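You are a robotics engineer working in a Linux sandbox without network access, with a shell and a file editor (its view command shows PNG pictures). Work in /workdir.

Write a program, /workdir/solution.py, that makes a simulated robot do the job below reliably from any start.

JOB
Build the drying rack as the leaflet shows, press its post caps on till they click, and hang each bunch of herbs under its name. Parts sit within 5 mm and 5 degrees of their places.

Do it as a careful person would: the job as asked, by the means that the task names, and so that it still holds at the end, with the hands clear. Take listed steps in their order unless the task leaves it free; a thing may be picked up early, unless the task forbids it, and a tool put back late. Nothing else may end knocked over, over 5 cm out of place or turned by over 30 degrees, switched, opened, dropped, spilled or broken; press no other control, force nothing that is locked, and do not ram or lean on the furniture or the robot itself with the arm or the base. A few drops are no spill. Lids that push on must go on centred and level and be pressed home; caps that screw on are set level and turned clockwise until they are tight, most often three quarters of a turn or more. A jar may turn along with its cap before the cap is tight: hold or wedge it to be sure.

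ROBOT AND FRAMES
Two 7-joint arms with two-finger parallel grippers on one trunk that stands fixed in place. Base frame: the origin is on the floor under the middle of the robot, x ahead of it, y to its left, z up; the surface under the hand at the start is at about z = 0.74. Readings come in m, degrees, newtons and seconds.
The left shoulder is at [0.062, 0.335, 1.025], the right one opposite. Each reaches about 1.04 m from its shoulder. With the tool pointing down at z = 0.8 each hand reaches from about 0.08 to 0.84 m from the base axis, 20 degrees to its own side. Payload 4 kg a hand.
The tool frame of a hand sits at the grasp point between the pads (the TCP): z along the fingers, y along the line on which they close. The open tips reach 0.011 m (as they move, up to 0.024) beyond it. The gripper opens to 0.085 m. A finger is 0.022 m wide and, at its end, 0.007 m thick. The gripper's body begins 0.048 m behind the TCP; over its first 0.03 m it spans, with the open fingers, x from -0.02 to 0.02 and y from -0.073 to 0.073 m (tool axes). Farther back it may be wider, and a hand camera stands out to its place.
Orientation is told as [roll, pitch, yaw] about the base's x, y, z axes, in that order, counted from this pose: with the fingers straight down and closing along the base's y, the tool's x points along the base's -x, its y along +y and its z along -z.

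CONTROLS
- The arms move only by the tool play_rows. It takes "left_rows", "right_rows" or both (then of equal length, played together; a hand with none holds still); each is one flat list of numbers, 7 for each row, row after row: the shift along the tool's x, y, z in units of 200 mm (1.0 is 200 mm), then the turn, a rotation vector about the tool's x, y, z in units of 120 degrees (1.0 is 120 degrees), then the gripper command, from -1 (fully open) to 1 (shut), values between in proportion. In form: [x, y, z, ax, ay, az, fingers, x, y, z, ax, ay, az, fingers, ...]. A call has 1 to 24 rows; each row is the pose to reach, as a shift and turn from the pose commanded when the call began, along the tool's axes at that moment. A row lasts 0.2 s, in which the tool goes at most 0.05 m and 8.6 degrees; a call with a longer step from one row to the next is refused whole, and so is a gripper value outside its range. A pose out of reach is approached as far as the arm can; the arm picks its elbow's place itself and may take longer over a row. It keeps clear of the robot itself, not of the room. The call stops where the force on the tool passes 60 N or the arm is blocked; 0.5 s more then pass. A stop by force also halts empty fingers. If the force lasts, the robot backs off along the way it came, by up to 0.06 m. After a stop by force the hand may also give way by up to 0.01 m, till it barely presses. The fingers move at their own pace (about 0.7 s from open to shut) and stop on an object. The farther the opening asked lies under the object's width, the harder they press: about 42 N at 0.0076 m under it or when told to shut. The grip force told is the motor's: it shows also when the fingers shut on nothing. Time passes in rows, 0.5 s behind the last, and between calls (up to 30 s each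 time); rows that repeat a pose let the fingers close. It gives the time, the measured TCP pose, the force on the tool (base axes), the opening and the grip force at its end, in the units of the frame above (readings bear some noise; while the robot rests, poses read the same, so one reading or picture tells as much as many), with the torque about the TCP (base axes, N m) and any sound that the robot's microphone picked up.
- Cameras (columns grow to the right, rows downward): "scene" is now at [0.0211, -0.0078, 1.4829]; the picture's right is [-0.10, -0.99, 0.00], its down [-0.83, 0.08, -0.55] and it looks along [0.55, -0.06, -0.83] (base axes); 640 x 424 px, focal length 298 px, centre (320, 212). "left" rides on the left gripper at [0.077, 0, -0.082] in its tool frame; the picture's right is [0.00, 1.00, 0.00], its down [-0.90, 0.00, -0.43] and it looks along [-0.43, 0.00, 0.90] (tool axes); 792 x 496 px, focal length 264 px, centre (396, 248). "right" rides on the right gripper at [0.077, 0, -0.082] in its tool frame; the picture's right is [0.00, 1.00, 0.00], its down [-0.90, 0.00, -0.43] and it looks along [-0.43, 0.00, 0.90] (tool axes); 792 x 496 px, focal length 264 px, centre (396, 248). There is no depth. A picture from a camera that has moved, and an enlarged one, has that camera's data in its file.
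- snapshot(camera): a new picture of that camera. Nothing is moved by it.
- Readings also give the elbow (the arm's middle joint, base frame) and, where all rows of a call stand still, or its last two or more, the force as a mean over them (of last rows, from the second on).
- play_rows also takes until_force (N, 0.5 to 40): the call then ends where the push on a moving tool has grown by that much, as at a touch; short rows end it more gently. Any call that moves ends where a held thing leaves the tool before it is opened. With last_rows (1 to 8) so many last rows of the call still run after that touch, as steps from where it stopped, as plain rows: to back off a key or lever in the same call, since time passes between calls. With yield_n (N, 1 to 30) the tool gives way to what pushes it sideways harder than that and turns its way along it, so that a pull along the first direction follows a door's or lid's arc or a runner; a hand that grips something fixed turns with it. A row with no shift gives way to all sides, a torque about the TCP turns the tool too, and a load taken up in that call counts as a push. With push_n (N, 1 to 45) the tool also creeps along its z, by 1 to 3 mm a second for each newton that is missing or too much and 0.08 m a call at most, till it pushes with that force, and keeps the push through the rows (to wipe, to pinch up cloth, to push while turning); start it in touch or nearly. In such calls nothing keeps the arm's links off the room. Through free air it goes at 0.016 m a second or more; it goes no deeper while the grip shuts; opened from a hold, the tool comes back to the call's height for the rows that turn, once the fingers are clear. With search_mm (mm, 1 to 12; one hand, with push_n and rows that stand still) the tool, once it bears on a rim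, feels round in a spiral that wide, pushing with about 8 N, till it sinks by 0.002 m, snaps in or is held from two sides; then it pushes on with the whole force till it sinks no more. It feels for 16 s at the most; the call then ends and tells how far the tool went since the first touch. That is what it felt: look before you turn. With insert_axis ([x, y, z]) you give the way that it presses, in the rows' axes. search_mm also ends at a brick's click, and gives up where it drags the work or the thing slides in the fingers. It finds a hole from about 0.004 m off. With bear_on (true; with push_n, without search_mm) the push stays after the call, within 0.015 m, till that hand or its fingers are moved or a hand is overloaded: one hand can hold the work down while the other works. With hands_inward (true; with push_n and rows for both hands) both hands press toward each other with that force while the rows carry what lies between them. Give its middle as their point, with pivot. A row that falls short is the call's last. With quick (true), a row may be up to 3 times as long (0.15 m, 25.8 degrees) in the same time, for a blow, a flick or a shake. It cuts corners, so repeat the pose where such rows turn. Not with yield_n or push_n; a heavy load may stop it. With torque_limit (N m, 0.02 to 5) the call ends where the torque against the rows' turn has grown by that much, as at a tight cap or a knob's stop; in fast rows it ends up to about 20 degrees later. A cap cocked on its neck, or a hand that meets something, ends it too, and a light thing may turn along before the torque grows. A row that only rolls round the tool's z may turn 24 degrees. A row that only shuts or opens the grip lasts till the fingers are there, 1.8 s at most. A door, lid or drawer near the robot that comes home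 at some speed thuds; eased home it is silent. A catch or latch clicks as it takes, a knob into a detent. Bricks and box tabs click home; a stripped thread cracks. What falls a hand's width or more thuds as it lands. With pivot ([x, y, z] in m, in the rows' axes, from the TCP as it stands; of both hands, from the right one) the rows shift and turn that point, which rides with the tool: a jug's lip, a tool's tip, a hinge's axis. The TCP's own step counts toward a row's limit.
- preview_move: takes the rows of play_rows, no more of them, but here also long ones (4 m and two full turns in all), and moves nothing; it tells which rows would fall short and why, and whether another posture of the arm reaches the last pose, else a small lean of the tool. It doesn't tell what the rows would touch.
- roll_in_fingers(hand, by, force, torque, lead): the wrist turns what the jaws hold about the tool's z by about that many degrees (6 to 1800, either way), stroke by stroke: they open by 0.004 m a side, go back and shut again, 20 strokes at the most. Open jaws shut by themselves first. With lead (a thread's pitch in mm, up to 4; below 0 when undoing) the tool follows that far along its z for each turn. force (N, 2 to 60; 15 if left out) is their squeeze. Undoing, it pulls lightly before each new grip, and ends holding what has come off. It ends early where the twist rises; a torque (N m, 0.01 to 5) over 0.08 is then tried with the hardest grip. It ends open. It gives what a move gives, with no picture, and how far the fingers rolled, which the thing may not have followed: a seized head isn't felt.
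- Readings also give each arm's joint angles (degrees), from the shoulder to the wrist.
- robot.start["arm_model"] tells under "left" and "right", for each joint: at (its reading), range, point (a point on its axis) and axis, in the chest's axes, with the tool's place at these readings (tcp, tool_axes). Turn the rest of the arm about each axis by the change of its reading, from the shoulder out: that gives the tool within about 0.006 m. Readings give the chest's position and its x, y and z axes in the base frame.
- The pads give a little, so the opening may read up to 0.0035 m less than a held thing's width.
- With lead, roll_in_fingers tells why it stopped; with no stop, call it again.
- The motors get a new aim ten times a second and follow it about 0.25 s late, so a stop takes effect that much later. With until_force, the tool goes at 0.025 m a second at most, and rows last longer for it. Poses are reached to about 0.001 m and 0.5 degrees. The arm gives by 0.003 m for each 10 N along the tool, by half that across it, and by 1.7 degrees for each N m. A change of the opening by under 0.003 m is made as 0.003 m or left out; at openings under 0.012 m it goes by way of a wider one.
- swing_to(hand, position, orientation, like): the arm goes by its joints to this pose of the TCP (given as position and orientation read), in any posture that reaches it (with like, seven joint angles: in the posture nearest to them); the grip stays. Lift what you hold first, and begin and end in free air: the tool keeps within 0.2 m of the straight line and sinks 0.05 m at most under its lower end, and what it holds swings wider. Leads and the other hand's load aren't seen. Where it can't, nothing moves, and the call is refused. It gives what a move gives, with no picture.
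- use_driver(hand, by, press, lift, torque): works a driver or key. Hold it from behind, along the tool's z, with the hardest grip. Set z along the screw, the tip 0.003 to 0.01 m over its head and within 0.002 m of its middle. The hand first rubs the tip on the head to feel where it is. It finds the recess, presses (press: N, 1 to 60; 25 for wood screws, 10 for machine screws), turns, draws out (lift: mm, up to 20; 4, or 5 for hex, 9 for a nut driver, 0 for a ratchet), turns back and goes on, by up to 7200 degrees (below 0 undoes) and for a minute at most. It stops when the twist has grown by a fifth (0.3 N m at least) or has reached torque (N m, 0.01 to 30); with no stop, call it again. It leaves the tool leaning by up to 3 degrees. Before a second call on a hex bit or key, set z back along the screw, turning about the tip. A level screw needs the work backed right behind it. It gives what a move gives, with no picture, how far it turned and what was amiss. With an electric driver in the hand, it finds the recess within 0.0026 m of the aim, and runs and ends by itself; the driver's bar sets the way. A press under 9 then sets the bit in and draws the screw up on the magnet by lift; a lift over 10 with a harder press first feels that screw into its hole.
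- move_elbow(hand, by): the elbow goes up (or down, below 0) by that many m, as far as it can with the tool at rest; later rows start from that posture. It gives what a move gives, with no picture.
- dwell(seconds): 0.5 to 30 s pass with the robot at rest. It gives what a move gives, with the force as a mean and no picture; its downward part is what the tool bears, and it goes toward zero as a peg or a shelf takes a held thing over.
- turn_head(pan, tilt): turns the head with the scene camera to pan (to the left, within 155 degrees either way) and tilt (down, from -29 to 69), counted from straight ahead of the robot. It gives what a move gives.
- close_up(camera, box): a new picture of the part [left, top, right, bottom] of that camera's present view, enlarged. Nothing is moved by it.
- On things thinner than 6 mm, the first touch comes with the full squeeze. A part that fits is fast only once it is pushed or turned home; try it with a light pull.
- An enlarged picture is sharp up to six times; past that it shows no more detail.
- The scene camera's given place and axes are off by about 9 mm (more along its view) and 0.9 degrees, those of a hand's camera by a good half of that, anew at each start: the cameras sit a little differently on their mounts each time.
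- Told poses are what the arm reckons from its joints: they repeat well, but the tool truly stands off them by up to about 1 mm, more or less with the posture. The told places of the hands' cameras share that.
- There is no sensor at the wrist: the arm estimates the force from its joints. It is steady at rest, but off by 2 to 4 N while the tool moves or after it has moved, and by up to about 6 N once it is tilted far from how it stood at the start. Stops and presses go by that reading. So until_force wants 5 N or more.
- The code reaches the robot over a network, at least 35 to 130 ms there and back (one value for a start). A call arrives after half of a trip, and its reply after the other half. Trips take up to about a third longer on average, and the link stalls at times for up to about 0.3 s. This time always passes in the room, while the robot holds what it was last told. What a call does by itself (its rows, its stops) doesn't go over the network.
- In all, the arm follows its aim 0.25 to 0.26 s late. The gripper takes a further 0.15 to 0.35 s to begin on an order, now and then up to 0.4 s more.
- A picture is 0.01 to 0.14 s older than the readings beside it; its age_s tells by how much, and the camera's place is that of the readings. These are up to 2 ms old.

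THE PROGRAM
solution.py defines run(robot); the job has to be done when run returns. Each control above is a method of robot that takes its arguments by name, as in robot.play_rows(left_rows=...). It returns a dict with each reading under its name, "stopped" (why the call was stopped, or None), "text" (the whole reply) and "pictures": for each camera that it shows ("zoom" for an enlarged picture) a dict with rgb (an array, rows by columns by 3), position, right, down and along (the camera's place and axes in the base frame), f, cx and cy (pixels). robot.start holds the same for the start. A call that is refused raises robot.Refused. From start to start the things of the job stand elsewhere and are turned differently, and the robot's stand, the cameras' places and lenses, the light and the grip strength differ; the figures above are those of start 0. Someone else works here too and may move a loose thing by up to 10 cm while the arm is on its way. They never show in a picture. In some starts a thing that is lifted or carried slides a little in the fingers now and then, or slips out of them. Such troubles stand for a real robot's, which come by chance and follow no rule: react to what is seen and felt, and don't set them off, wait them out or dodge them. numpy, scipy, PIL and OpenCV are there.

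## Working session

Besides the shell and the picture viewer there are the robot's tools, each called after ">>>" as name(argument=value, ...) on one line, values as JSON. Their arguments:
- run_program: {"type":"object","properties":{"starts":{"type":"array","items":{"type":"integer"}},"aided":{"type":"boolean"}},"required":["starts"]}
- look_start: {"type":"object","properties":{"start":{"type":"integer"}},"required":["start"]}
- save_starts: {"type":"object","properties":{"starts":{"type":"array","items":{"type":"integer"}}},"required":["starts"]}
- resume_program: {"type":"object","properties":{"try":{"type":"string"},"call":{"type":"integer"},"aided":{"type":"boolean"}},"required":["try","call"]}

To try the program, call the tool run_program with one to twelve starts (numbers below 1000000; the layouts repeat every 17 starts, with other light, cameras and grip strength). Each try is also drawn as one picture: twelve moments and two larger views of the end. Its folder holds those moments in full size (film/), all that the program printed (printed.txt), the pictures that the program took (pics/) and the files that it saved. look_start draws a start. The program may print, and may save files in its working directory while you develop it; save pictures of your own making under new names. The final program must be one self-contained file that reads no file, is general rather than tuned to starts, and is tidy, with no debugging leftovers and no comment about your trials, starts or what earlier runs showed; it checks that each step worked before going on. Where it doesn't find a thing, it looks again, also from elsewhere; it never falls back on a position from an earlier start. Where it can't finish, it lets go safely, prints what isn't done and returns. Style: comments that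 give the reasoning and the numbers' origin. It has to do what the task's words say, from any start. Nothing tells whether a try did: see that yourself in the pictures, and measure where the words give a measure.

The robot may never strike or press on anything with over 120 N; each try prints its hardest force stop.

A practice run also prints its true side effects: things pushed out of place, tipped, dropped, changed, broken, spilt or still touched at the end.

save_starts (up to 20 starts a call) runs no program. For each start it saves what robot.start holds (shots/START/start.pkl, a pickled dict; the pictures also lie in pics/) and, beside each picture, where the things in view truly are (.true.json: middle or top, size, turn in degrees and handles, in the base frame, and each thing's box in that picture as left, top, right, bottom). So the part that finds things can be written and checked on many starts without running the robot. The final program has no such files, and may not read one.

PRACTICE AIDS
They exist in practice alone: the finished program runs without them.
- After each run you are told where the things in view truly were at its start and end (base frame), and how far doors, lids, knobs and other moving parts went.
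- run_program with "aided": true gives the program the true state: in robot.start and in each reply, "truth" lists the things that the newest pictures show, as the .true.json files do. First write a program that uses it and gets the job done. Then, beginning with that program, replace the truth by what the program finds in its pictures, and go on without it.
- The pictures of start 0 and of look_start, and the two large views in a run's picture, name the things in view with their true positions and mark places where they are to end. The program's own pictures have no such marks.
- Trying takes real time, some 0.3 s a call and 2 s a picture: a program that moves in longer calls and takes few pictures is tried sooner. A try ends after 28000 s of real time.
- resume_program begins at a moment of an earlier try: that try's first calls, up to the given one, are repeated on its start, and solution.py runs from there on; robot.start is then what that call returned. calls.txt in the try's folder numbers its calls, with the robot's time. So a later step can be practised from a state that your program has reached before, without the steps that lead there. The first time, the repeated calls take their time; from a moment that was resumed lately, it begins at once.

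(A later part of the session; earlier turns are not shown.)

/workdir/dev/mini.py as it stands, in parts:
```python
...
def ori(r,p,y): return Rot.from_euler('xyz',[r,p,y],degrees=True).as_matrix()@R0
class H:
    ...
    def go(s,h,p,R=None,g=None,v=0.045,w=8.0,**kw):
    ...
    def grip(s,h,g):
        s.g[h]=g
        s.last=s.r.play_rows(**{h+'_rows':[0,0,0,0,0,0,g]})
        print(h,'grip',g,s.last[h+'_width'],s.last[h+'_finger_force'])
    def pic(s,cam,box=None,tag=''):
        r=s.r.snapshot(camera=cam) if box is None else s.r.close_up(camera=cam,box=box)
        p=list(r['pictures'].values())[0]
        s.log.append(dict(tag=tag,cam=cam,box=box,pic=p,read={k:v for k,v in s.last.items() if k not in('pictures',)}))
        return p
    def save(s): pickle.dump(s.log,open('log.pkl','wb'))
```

>>> run_program(starts=[3])

```text
start 3: the program ran to its end; ended at 9 s after 14 calls; force stops 0; side effects: none; picture: runs/003_start3/film.png
truly, at the start (base frame, m): rack base middle [0.664, -0.047, 0.757], turned -93.0 degrees; rack post middle [0.371, -0.065, 0.75], turned 90.0 degrees; drying screen middle [0.537, 0.189, 0.748], turned -3.0 degrees; wooden key middle [0.585, -0.451, 0.746], turned 104.0 degrees; wooden key middle [0.486, -0.57, 0.746], turned 142.0 degrees; rack post middle [0.421, -0.037, 0.75], turned 89.0 degrees; drying screen middle [0.629, 0.324, 0.748], turned 1.0 degrees; wooden key middle [0.636, -0.586, 0.746], turned -19.0 degrees; wooden key middle [0.387, -0.496, 0.746], turned 96.0 degrees; lavender bunch middle [0.628, -0.331, 0.752], turned -88.0 degrees; marigold bunch middle [0.444, -0.268, 0.752], turned -85.0 degrees; mint bunch middle [0.641, -0.397, 0.752], turned -88.0 degrees; rose bunch middle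 [0.492, -0.395, 0.752], turned -85.0 degrees; chamomile bunch middle [0.689, -0.244, 0.752], turned -91.0 degrees; cornflower bunch middle [0.473, -0.336, 0.752], turned -89.0 degrees; peg rail middle [0.517, -0.076, 0.749], turned -91.0 degrees
truly, at the end (base frame, m): rack base middle [0.664, -0.047, 0.757], turned -93.0 degrees; rack post middle [0.371, -0.065, 0.75], turned 90.0 degrees; drying screen middle [0.537, 0.189, 0.748], turned -3.0 degrees; wooden key middle [0.585, -0.451, 0.746], turned 104.0 degrees; wooden key middle [0.486, -0.57, 0.746], turned 142.0 degrees; rack post middle [0.421, -0.037, 0.75], turned 89.0 degrees; drying screen middle [0.629, 0.324, 0.748], turned 1.0 degrees; wooden key middle [0.636, -0.586, 0.746], turned -19.0 degrees; wooden key middle [0.387, -0.496, 0.746], turned 96.0 degrees; lavender bunch middle [0.628, -0.331, 0.752], turned -88.0 degrees; marigold bunch middle [0.444, -0.268, 0.752], turned -85.0 degrees; mint bunch middle [0.641, -0.397, 0.752], turned -88.0 degrees; rose bunch middle [0.492, -0.395, 0.752], turned -85.0 degrees; chamomile bunch middle [0.689, -0.244, 0.752], turned -91.0 degrees; cornflower bunch middle [0.473, -0.336, 0.752], turned -89.0 degrees; peg rail middle [0.517, -0.076, 0.749], turned -91.0 degrees
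left go [0.45 0.05 0.9 ] -> [0.4497, 0.0501, 0.8997] [0.0, 0.0, 0.0] None [0.4, -0.2, -0.5] 0.0851 [17.3, 34.8, -29.0, 91.7, 19.0, 58.4, 128.1] t 2.2 []
time: 2.2
left_position: [0.4497, 0.0501, 0.8997]
left_orientation: [0.0, 0.0, 0.0]
left_wrist_force: [0.4, -0.2, -0.5]
left_wrist_torque: [0.16, 0.18, 0.15]
left_width: 0.0851
left_finger_force: 0.0
left_joint angles: [17.3, 34.8, -29.0, 91.7, 19.0, 58.4, 128.1]
left_elbow: [0.2889, 0.265, 1.3721]
right_position: [0.5385, -0.5258, 1.0078]
right_orientation: [0.0, 0.0, 0.0]
right_wrist_force: [-0.3, 0.1, 0.2]
right_wrist_torque: [-0.03, -0.04, 0.02]
right_width: 0.0851
right_finger_force: 0.1
right_joint angles: [-0.1, 33.1, 39.6, 74.2, -20.7, 79.8, -141.3]
right_elbow: [0.293, -0.337, 1.3749]
left joints allow a turn about the tool's z of: [80.0, -360.0]
chest position: [0.0001, 0.0001, 1.0248]
chest axes: [[1.0, 0.0, 0.0], [0.0, 1.0, 0.0], [0.0, 0.0, 1.0]]
head pan, tilt: [-4.3, 55.0]
left go [0.28 0.05 0.85] -> [0.28, 0.0497, 0.8503] [0.0, -29.9, 0.0] None [1.1, -0.6, 0.0] 0.0851 [96.6, 24.9, 25.9, 134.8, 54.1, 22.4, 55.9] t 4.7 []
left go [0.44 0.48 0.85] -> [0.4401, 0.4804, 0.8497] [0.0, 0.0, 0.0] None [1.5, -1.1, -0.8] 0.0851 [-55.8, 39.7, -51.7, 108.9, 39.9, 51.4, 164.0] t 9.0 []
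```

```bash
cd /workdir; ls runs/003_start3 runs/003_start3/pics; cat > dev/mont.py <<'EOF'
import sys, cv2, numpy as np
def mont(files,out,cols=2,scale=1.0,gamma=1.0):
    ims=[cv2.imread(f) if isinstance(f,str) else f for f in files]
    ims=[cv2.resize(i,None,fx=scale,fy=scale,interpolation=cv2.INTER_AREA if scale<1 else cv2.INTER_CUBIC) for i in ims]
    h=max(i.shape[0] for i in ims); w=max(i.shape[1] for i in ims)
    rows=(len(ims)+cols-1)//cols
    M=np.zeros((rows*h,cols*w,3),np.uint8)
    for k,i in enumerate(ims):
        M[k//cols*h:k//cols*h+i.shape[0],k%cols*w:k%cols*w+i.shape[1]]=i
    if gamma!=1: M=(255*(M/255.)**gamma).astype(np.uint8)
    cv2.imwrite(out,M)
if __name__=='__main__':
    out,cols,scale,gamma=sys.argv[1:5]
    mont(sys.argv[5:],out,int(cols),float(scale),float(gamma))
EOF
python3 dev/mont.py pics/m.png 2 1.2 0.7 runs/003_start3/pics/00[1-6]_zoom.png; python3 dev/mont.py pics/m2.png 2 1 0.8 runs/003_start3/pics/00[89]_*.png runs/003_start3/pics/01*.png
```

```text
runs/003_start3:
calls.txt
film
film.png
log.pkl
pics
printed.txt
solution.py

runs/003_start3/pics:
000_left.json
000_left.png
000_right.json
000_right.png
000_scene.json
000_scene.png
001_zoom.json
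001_zoom.png
002_zoom.json
002_zoom.png
003_zoom.json
003_zoom.png
004_zoom.json
004_zoom.png
005_zoom.json
005_zoom.png
006_zoom.json
006_zoom.png
008_left.json
008_left.png
010_left.json
010_left.png
011_zoom.json
011_zoom.png
014_left.json
014_left.png
015_zoom.json
015_zoom.png
```

View /workdir/pics/m.png

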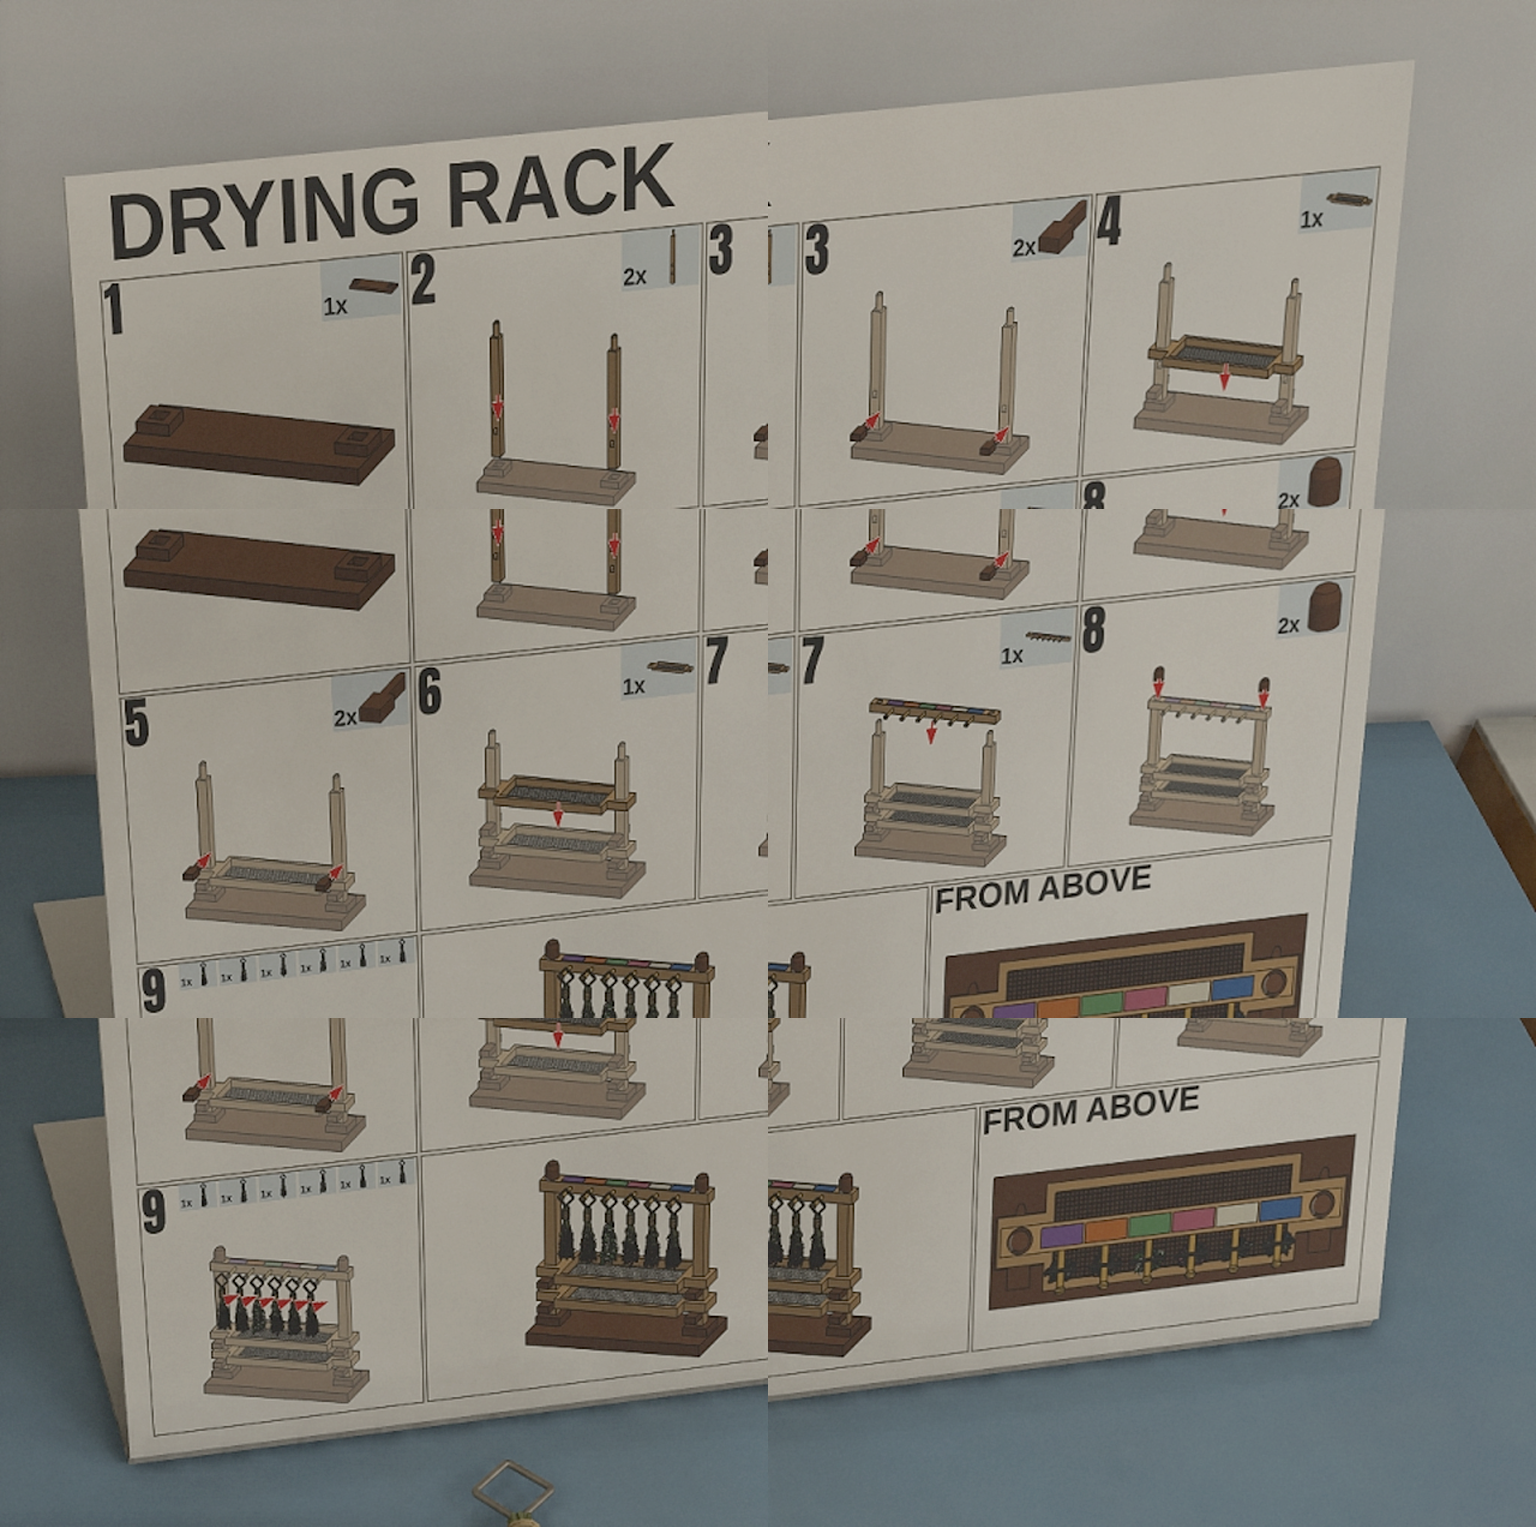

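View /workdir/pics/m2.png

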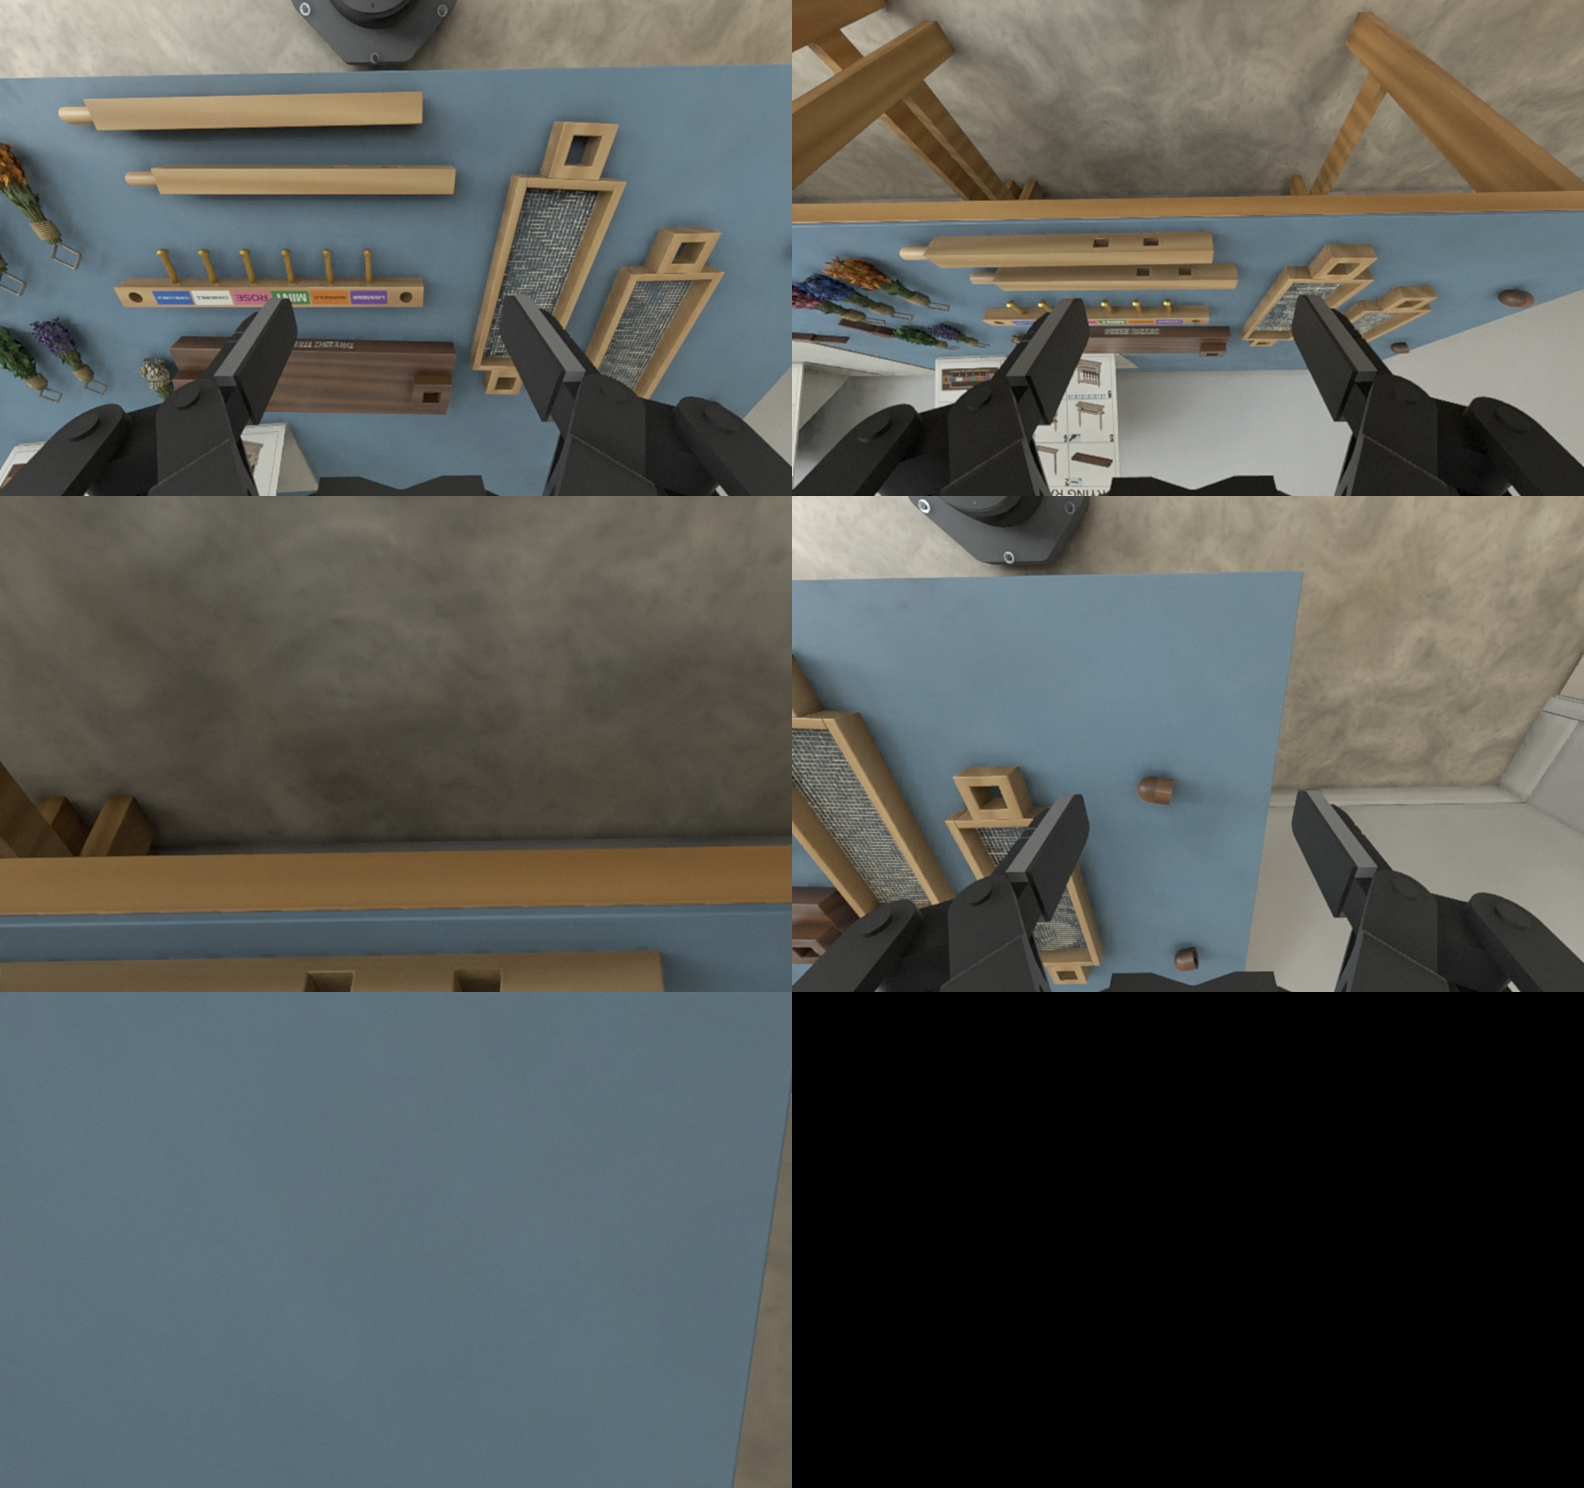

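```bash
cd /workdir; cat >> dev/mini.py <<'EOF'
CP=np.array([0.077,0,-0.082])
def look(h,hand,t,dist,rpy,half=None,tag='',full=True):
    R=ori(*rpy); d=R@np.array([-np.sin(0.26),0,np.cos(0.26)])
    p=np.array(t)-dist*d-R@CP
    h.go(hand,p,R)
    P=h.pic(hand,None,tag)
    if half: zoom(h,hand,P,t,half,tag)
    return P
def zoom(h,hand,P,t,half,tag=''):
    v=np.array(t)-P['position']; z=v@P['along']; u=P['cx']+P['f']*(v@P['right'])/z; w=P['cy']+P['f']*(v@P['down'])/z
    a=max(P['f']*half/z,66); b=a*496/792
    u=np.clip(u,a,792-a); w=np.clip(w,b,496-b)
    return h.pic(hand,[int(u-a),int(w-b),int(u+a),int(w+b)],tag+'z')
EOF
cat dev/mini.py - > solution.py <<'EOF'
def run(robot):
    h=H(robot)
    look(h,'left',[0.52,0.0,0.75],0.33,(0,10,0),0.25,'ov')
    look(h,'left',[0.52,0.0,0.75],0.30,(0,10,60),0.25,'ov')
    look(h,'left',[0.52,0.0,0.75],0.30,(0,10,120),0.25,'ov')
    look(h,'left',[0.52,0.0,0.75],0.30,(0,-25,90),0.25,'ov')
    P=look(h,'left',[0.671,0.088,0.774],0.17,(0,15,0),0.06,'sock')
    P=look(h,'left',[0.517,0.03,0.75],0.17,(0,15,0),0.07,'rail')
    P=look(h,'left',[0.49,0.03,0.75],0.2,(0,-25,-70),0.06,'peg')
    P=look(h,'left',[0.371,0.0,0.75],0.2,(0,-25,0),0.09,'holes')
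    zoom(h,'left',P,[0.371,-0.17,0.75],0.05,'tenon')
    P=look(h,'left',[0.402,0.196,0.756],0.17,(0,15,0),0.07,'ear')
    P=look(h,'left',[0.537,0.189,0.756],0.2,(0,-20,-60),0.12,'screen')
    P=look(h,'left',[0.46,0.50,0.75],0.17,(0,15,0),0.05,'cap')
    P=look(h,'left',[0.46,0.50,0.75],0.22,(0,-30,-85),0.05,'cap')
    h.go('left',[0.4,0.45,1.0],ori(0,0,0))
    P=look(h,'right',[0.387,-0.496,0.75],0.16,(0,15,0),0.07,'key')
    P=look(h,'right',[0.387,-0.496,0.75],0.2,(0,-30,60),0.06,'key')
    P=look(h,'right',[0.47,-0.336,0.75],0.17,(0,15,0),0.11,'bunch')
    P=look(h,'right',[0.51,-0.395,0.75],0.2,(0,-30,70),0.08,'bunch')
    P=look(h,'right',[0.371,-0.17,0.75],0.17,(0,15,0),0.06,'tenon')
    P=look(h,'right',[0.52,-0.1,0.75],0.30,(0,10,-60),0.25,'ov')
    P=look(h,'right',[0.52,-0.1,0.75],0.30,(0,10,0),0.25,'ov')
    h.grip('right',0.5); h.pic('right',None,'grip')
    h.grip('right',1); h.pic('right',None,'grip')
    h.pic('scene',None,'sc')
    h.save()
EOF
cat > dev/show.py <<'EOF'
import sys,pickle,cv2,numpy as np
sys.path.insert(0,'/workdir/dev')
from mont import mont
L=pickle.load(open(sys.argv[1]+'/log.pkl','rb'))
idx=[int(a) for a in sys.argv[4:]]
ims=[]
for i in idx:
    im=L[i]['pic']['rgb'][:,:,::-1].copy(); cv2.putText(im,f"{i} {L[i]['tag']}",(5,20),0,0.7,(0,255,255),2); ims.append(im)
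mont(ims,'/workdir/pics/m.png',int(sys.argv[2]),float(sys.argv[3]),0.8)
EOF
```

```text
(no output)
```

>>> run_program(starts=[3])

```text
start 3: the program ran to its end; ended at 55 s after 64 calls; force stops 0; side effects: none; picture: runs/004_start3/film.png
truly, at the start (base frame, m): rack base middle [0.664, -0.047, 0.757], turned -93.0 degrees; rack post middle [0.371, -0.065, 0.75], turned 90.0 degrees; drying screen middle [0.537, 0.189, 0.748], turned -3.0 degrees; wooden key middle [0.585, -0.451, 0.746], turned 104.0 degrees; wooden key middle [0.486, -0.57, 0.746], turned 142.0 degrees; rack post middle [0.421, -0.037, 0.75], turned 89.0 degrees; drying screen middle [0.629, 0.324, 0.748], turned 1.0 degrees; wooden key middle [0.636, -0.586, 0.746], turned -19.0 degrees; wooden key middle [0.387, -0.496, 0.746], turned 96.0 degrees; lavender bunch middle [0.628, -0.331, 0.752], turned -88.0 degrees; marigold bunch middle [0.444, -0.268, 0.752], turned -85.0 degrees; mint bunch middle [0.641, -0.397, 0.752], turned -88.0 degrees; rose bunch middle [0.492, -0.395, 0.752], turned -85.0 degrees; chamomile bunch middle [0.689, -0.244, 0.752], turned -91.0 degrees; cornflower bunch middle [0.473, -0.336, 0.752], turned -89.0 degrees; peg rail middle [0.517, -0.076, 0.749], turned -91.0 degrees
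truly, at the end (base frame, m): rack base middle [0.664, -0.047, 0.757], turned -93.0 degrees; rack post middle [0.371, -0.065, 0.75], turned 90.0 degrees; drying screen middle [0.537, 0.189, 0.748], turned -3.0 degrees; wooden key middle [0.585, -0.451, 0.746], turned 104.0 degrees; wooden key middle [0.486, -0.57, 0.746], turned 142.0 degrees; rack post middle [0.421, -0.037, 0.75], turned 89.0 degrees; drying screen middle [0.629, 0.324, 0.748], turned 1.0 degrees; wooden key middle [0.636, -0.586, 0.746], turned -19.0 degrees; wooden key middle [0.387, -0.496, 0.746], turned 96.0 degrees; lavender bunch middle [0.628, -0.331, 0.752], turned -88.0 degrees; marigold bunch middle [0.444, -0.268, 0.752], turned -85.0 degrees; mint bunch middle [0.641, -0.397, 0.752], turned -88.0 degrees; rose bunch middle [0.492, -0.395, 0.752], turned -85.0 degrees; chamomile bunch middle [0.689, -0.244, 0.752], turned -91.0 degrees; cornflower bunch middle [0.473, -0.336, 0.752], turned -89.0 degrees; peg rail middle [0.517, -0.076, 0.749], turned -91.0 degrees
  0.8209] -> [0.5701, 0.0298, 0.8208] [0.1, 15.0, 0.0] None [-0.3, 0.1, -0.8] 0.0851 [18.8, 63.1, -23.5, 48.9, 13.1, 83.6, 144.7] t 14.1 []
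left go [0.4818 0.0524 0.8617] -> [0.4821, 0.052, 0.8617] [0.1, -25.1, -69.9] None [0.8, -0.2, 1.8] 0.0851 [-17.8, 50.0, -65.6, 109.8, 56.9, 34.0, 175.3] t 17.1 []
left go [0.3472 0.     0.8617] -> [0.3467, 0.0005, 0.8623] [-0.1, -25.1, -0.1] None [1.7, -0.4, 0.9] 0.0851 [69.6, 26.2, 6.8, 119.5, 42.3, 29.4, 79.9] t 20.1 []
left go [0.4555 0.196  0.8269] -> [0.4555, 0.1962, 0.8268] [0.1, 15.1, 0.0] None [-0.6, 0.3, 1.9] 0.0851 [3.5, 42.1, -19.5, 94.1, 9.2, 60.4, 154.5] t 22.8 []
left go [0.53   0.2011 0.8693] -> [0.5302, 0.2012, 0.8697] [0.1, -20.0, -60.1] None [0.5, -1.2, 0.0] 0.0851 [-38.6, 62.9, -84.4, 106.5, 66.8, 57.8, 175.6] t 25.6 []
left go [0.5135 0.5    0.8209] -> [0.5114, 0.5004, 0.8199] [-0.1, 15.1, 0.3] None [0.2, 1.2, -0.4] 0.0851 [-46.5, 64.2, -62.9, 78.7, 52.3, 85.6, 160.3] t 28.4 []
left go [0.4559 0.5474 0.8733] -> [0.4921, 0.5161, 0.8391] [-8.2, -0.2, -29.5] None [1.1, -0.7, 0.7] 0.0851 [-57.3, 95.2, -118.2, 89.8, 86.8, 117.4, 175.5] t 30.8 []
left go [0.4  0.45 1.  ] -> [0.3995, 0.4495, 0.9997] [0.2, 0.2, 0.0] None [0.9, -0.3, 0.0] 0.0851 [-68.2, 58.1, -109.9, 102.8, 54.1, 99.7, 136.6] t 32.8 []
right go [ 0.4404 -0.496   0.8109] -> [0.4403, -0.4959, 0.8106] [0.2, 15.1, -0.1] None [1.0, 1.3, -0.1] 0.0851 [2.9, 45.5, 37.1, 97.2, -21.6, 60.1, -138.3] t 34.6 []
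right go [ 0.3703 -0.525   0.8592] -> [0.3706, -0.525, 0.8595] [-0.4, -30.1, 60.4] None [0.2, 0.0, -1.1] 0.0851 [-57.6, 31.7, -3.6, 113.0, -32.4, 53.2, -41.7] t 37.6 []
right go [ 0.5235 -0.336   0.8209] -> [0.5233, -0.3359, 0.8192] [-0.4, 15.3, -0.2] None [-0.3, 0.3, 2.4] 0.0851 [25.2, 53.2, 47.9, 84.8, -33.9, 74.3, -151.2] t 40.7 []
right go [ 0.4985 -0.4265  0.8592] -> [0.4987, -0.4276, 0.8589] [-0.1, -30.3, 69.9] None [0.6, -0.4, -2.0] 0.0851 [-20.6, 37.0, 17.8, 103.2, -47.0, 60.9, -43.3] t 44.0 []
right go [ 0.4245 -0.17    0.8209] -> [0.4232, -0.1698, 0.8216] [-0.1, 15.2, 0.1] None [-0.5, 1.0, 1.7] 0.0851 [56.4, 53.2, 63.2, 101.0, -47.1, 75.8, -156.1] t 47.2 []
right go [ 0.538  -0.1312  0.9548] -> [0.4877, -0.1491, 0.8962] [-0.5, 12.2, -33.5] None [-1.4, 1.6, 1.9] 0.0851 [55.9, 75.9, 105.6, 89.5, -73.9, 117.4, -175.4] t 49.4 []
right go [ 0.556  -0.1     0.9548] -> [0.5554, -0.0998, 0.9556] [0.2, 9.9, -0.1] None [-1.1, 0.3, 1.2] 0.0851 [51.6, 63.3, 87.8, 61.6, -63.3, 110.3, -167.8] t 51.4 []
right grip 0.5 0.0215 0.0
right grip 1 0.0 19.7
```

```bash
cd /workdir; python3 -c "
import pickle
L=pickle.load(open('runs/004_start3/log.pkl','rb'))
print([(i,l['tag']) for i,l in enumerate(L)])
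print(L[25]['read']['text'])
"; python3 dev/show.py runs/004_start3 2 1 9 11 13 15 16 18 20 22
```

```text
[(0, 'ov'), (1, 'ovz'), (2, 'ov'), (3, 'ovz'), (4, 'ov'), (5, 'ovz'), (6, 'ov'), (7, 'ovz'), (8, 'sock'), (9, 'sockz'), (10, 'rail'), (11, 'railz'), (12, 'peg'), (13, 'pegz'), (14, 'holes'), (15, 'holesz'), (16, 'tenonz'), (17, 'ear'), (18, 'earz'), (19, 'screen'), (20, 'screenz'), (21, 'cap'), (22, 'capz'), (23, 'cap'), (24, 'capz'), (25, 'key'), (26, 'keyz'), (27, 'key'), (28, 'keyz'), (29, 'bunch'), (30, 'bunchz'), (31, 'bunch'), (32, 'bunchz'), (33, 'tenon'), (34, 'tenonz'), (35, 'ov'), (36, 'ovz'), (37, 'ov'), (38, 'ovz'), (39, 'grip'), (40, 'grip'), (41, 'sc')]
time: 34.6
left_position: [0.3997, 0.4496, 0.9996]
left_orientation: [0.1, 0.2, -0.1]
left_wrist_force: [0.7, -0.4, 0.1]
left_wrist_torque: [0.17, 0.27, 0.06]
left_width: 0.0851
left_finger_force: 0.0
left_joint angles: [-68.2, 58.2, -109.9, 102.7, 54.0, 99.7, 136.7]
left_elbow: [0.1789, 0.664, 1.252]
right_position: [0.4403, -0.4959, 0.8106]
right_orientation: [0.2, 15.1, -0.1]
right_wrist_force: [1.0, 1.3, -0.1]
right_wrist_torque: [-0.14, 0.14, 0.1]
right_width: 0.0851
right_finger_force: 0.0
right_joint angles: [2.9, 45.5, 37.1, 97.2, -21.6, 60.1, -138.3]
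right_elbow: [0.3631, -0.3219, 1.3169]
right joints allow a turn about the tool's z of: [70.0, -360.0]
chest position: [0.0001, 0.0001, 1.0248]
chest axes: [[1.0, 0.0, 0.0], [0.0, 1.0, 0.0], [0.0, 0.0, 1.0]]
head pan, tilt: [-4.3, 55.0]
```

View /workdir/pics/m.png

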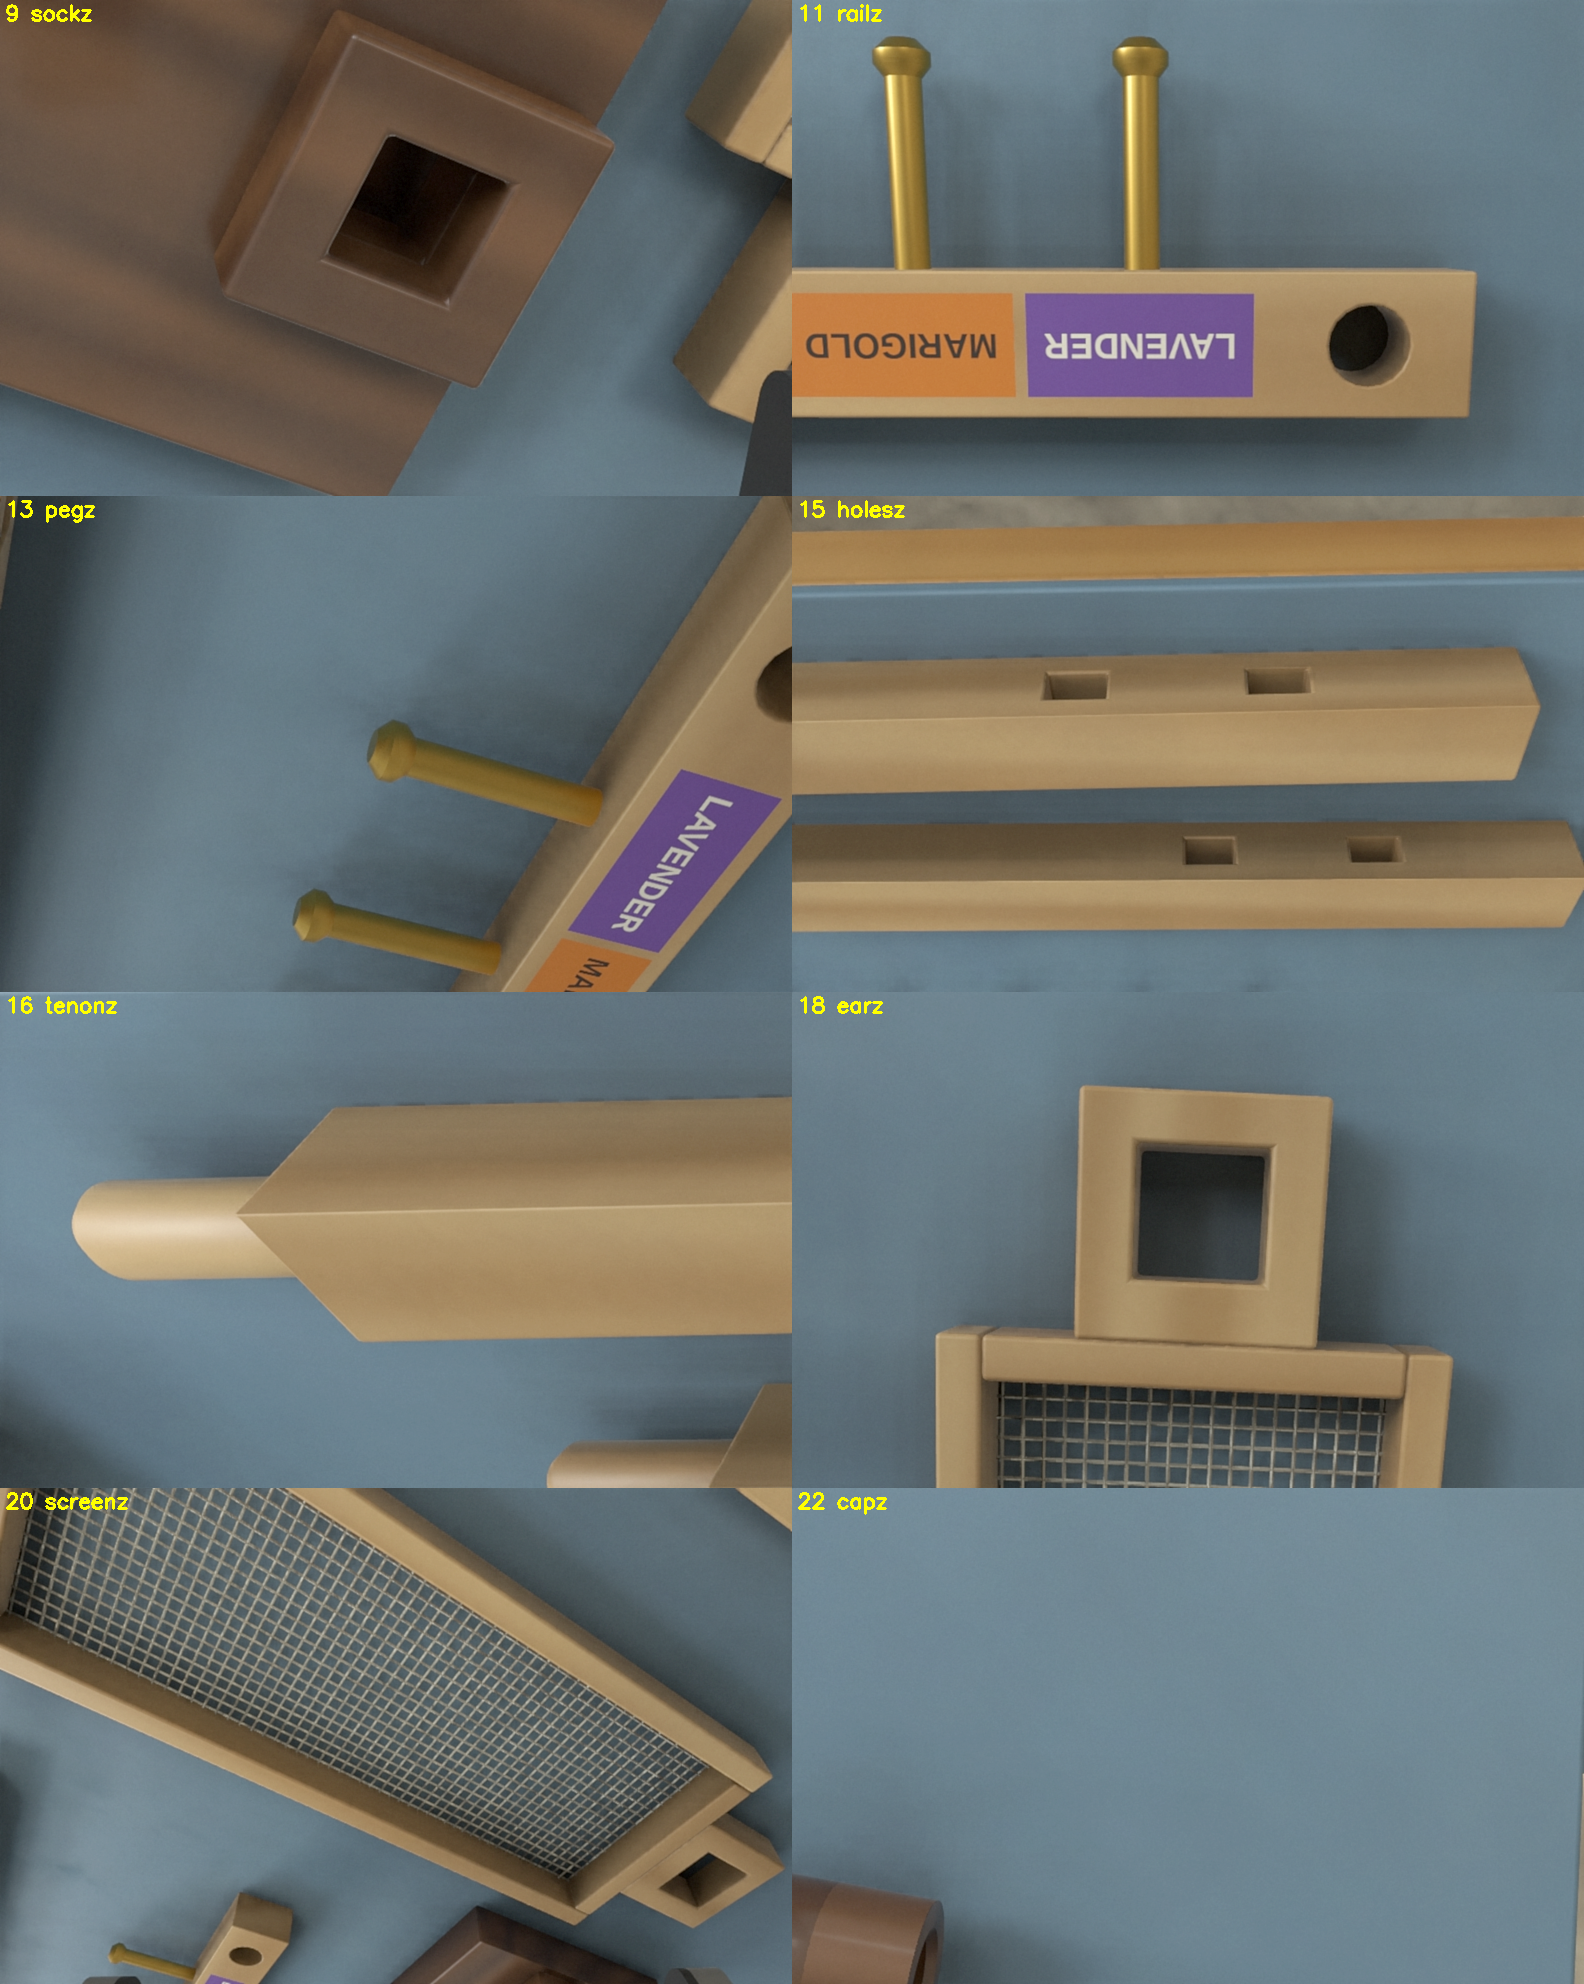

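```bash
cd /workdir; python3 dev/show.py runs/004_start3 2 0.9 26 28 30 32 34 23 39 40
```

```text
(no output)
```

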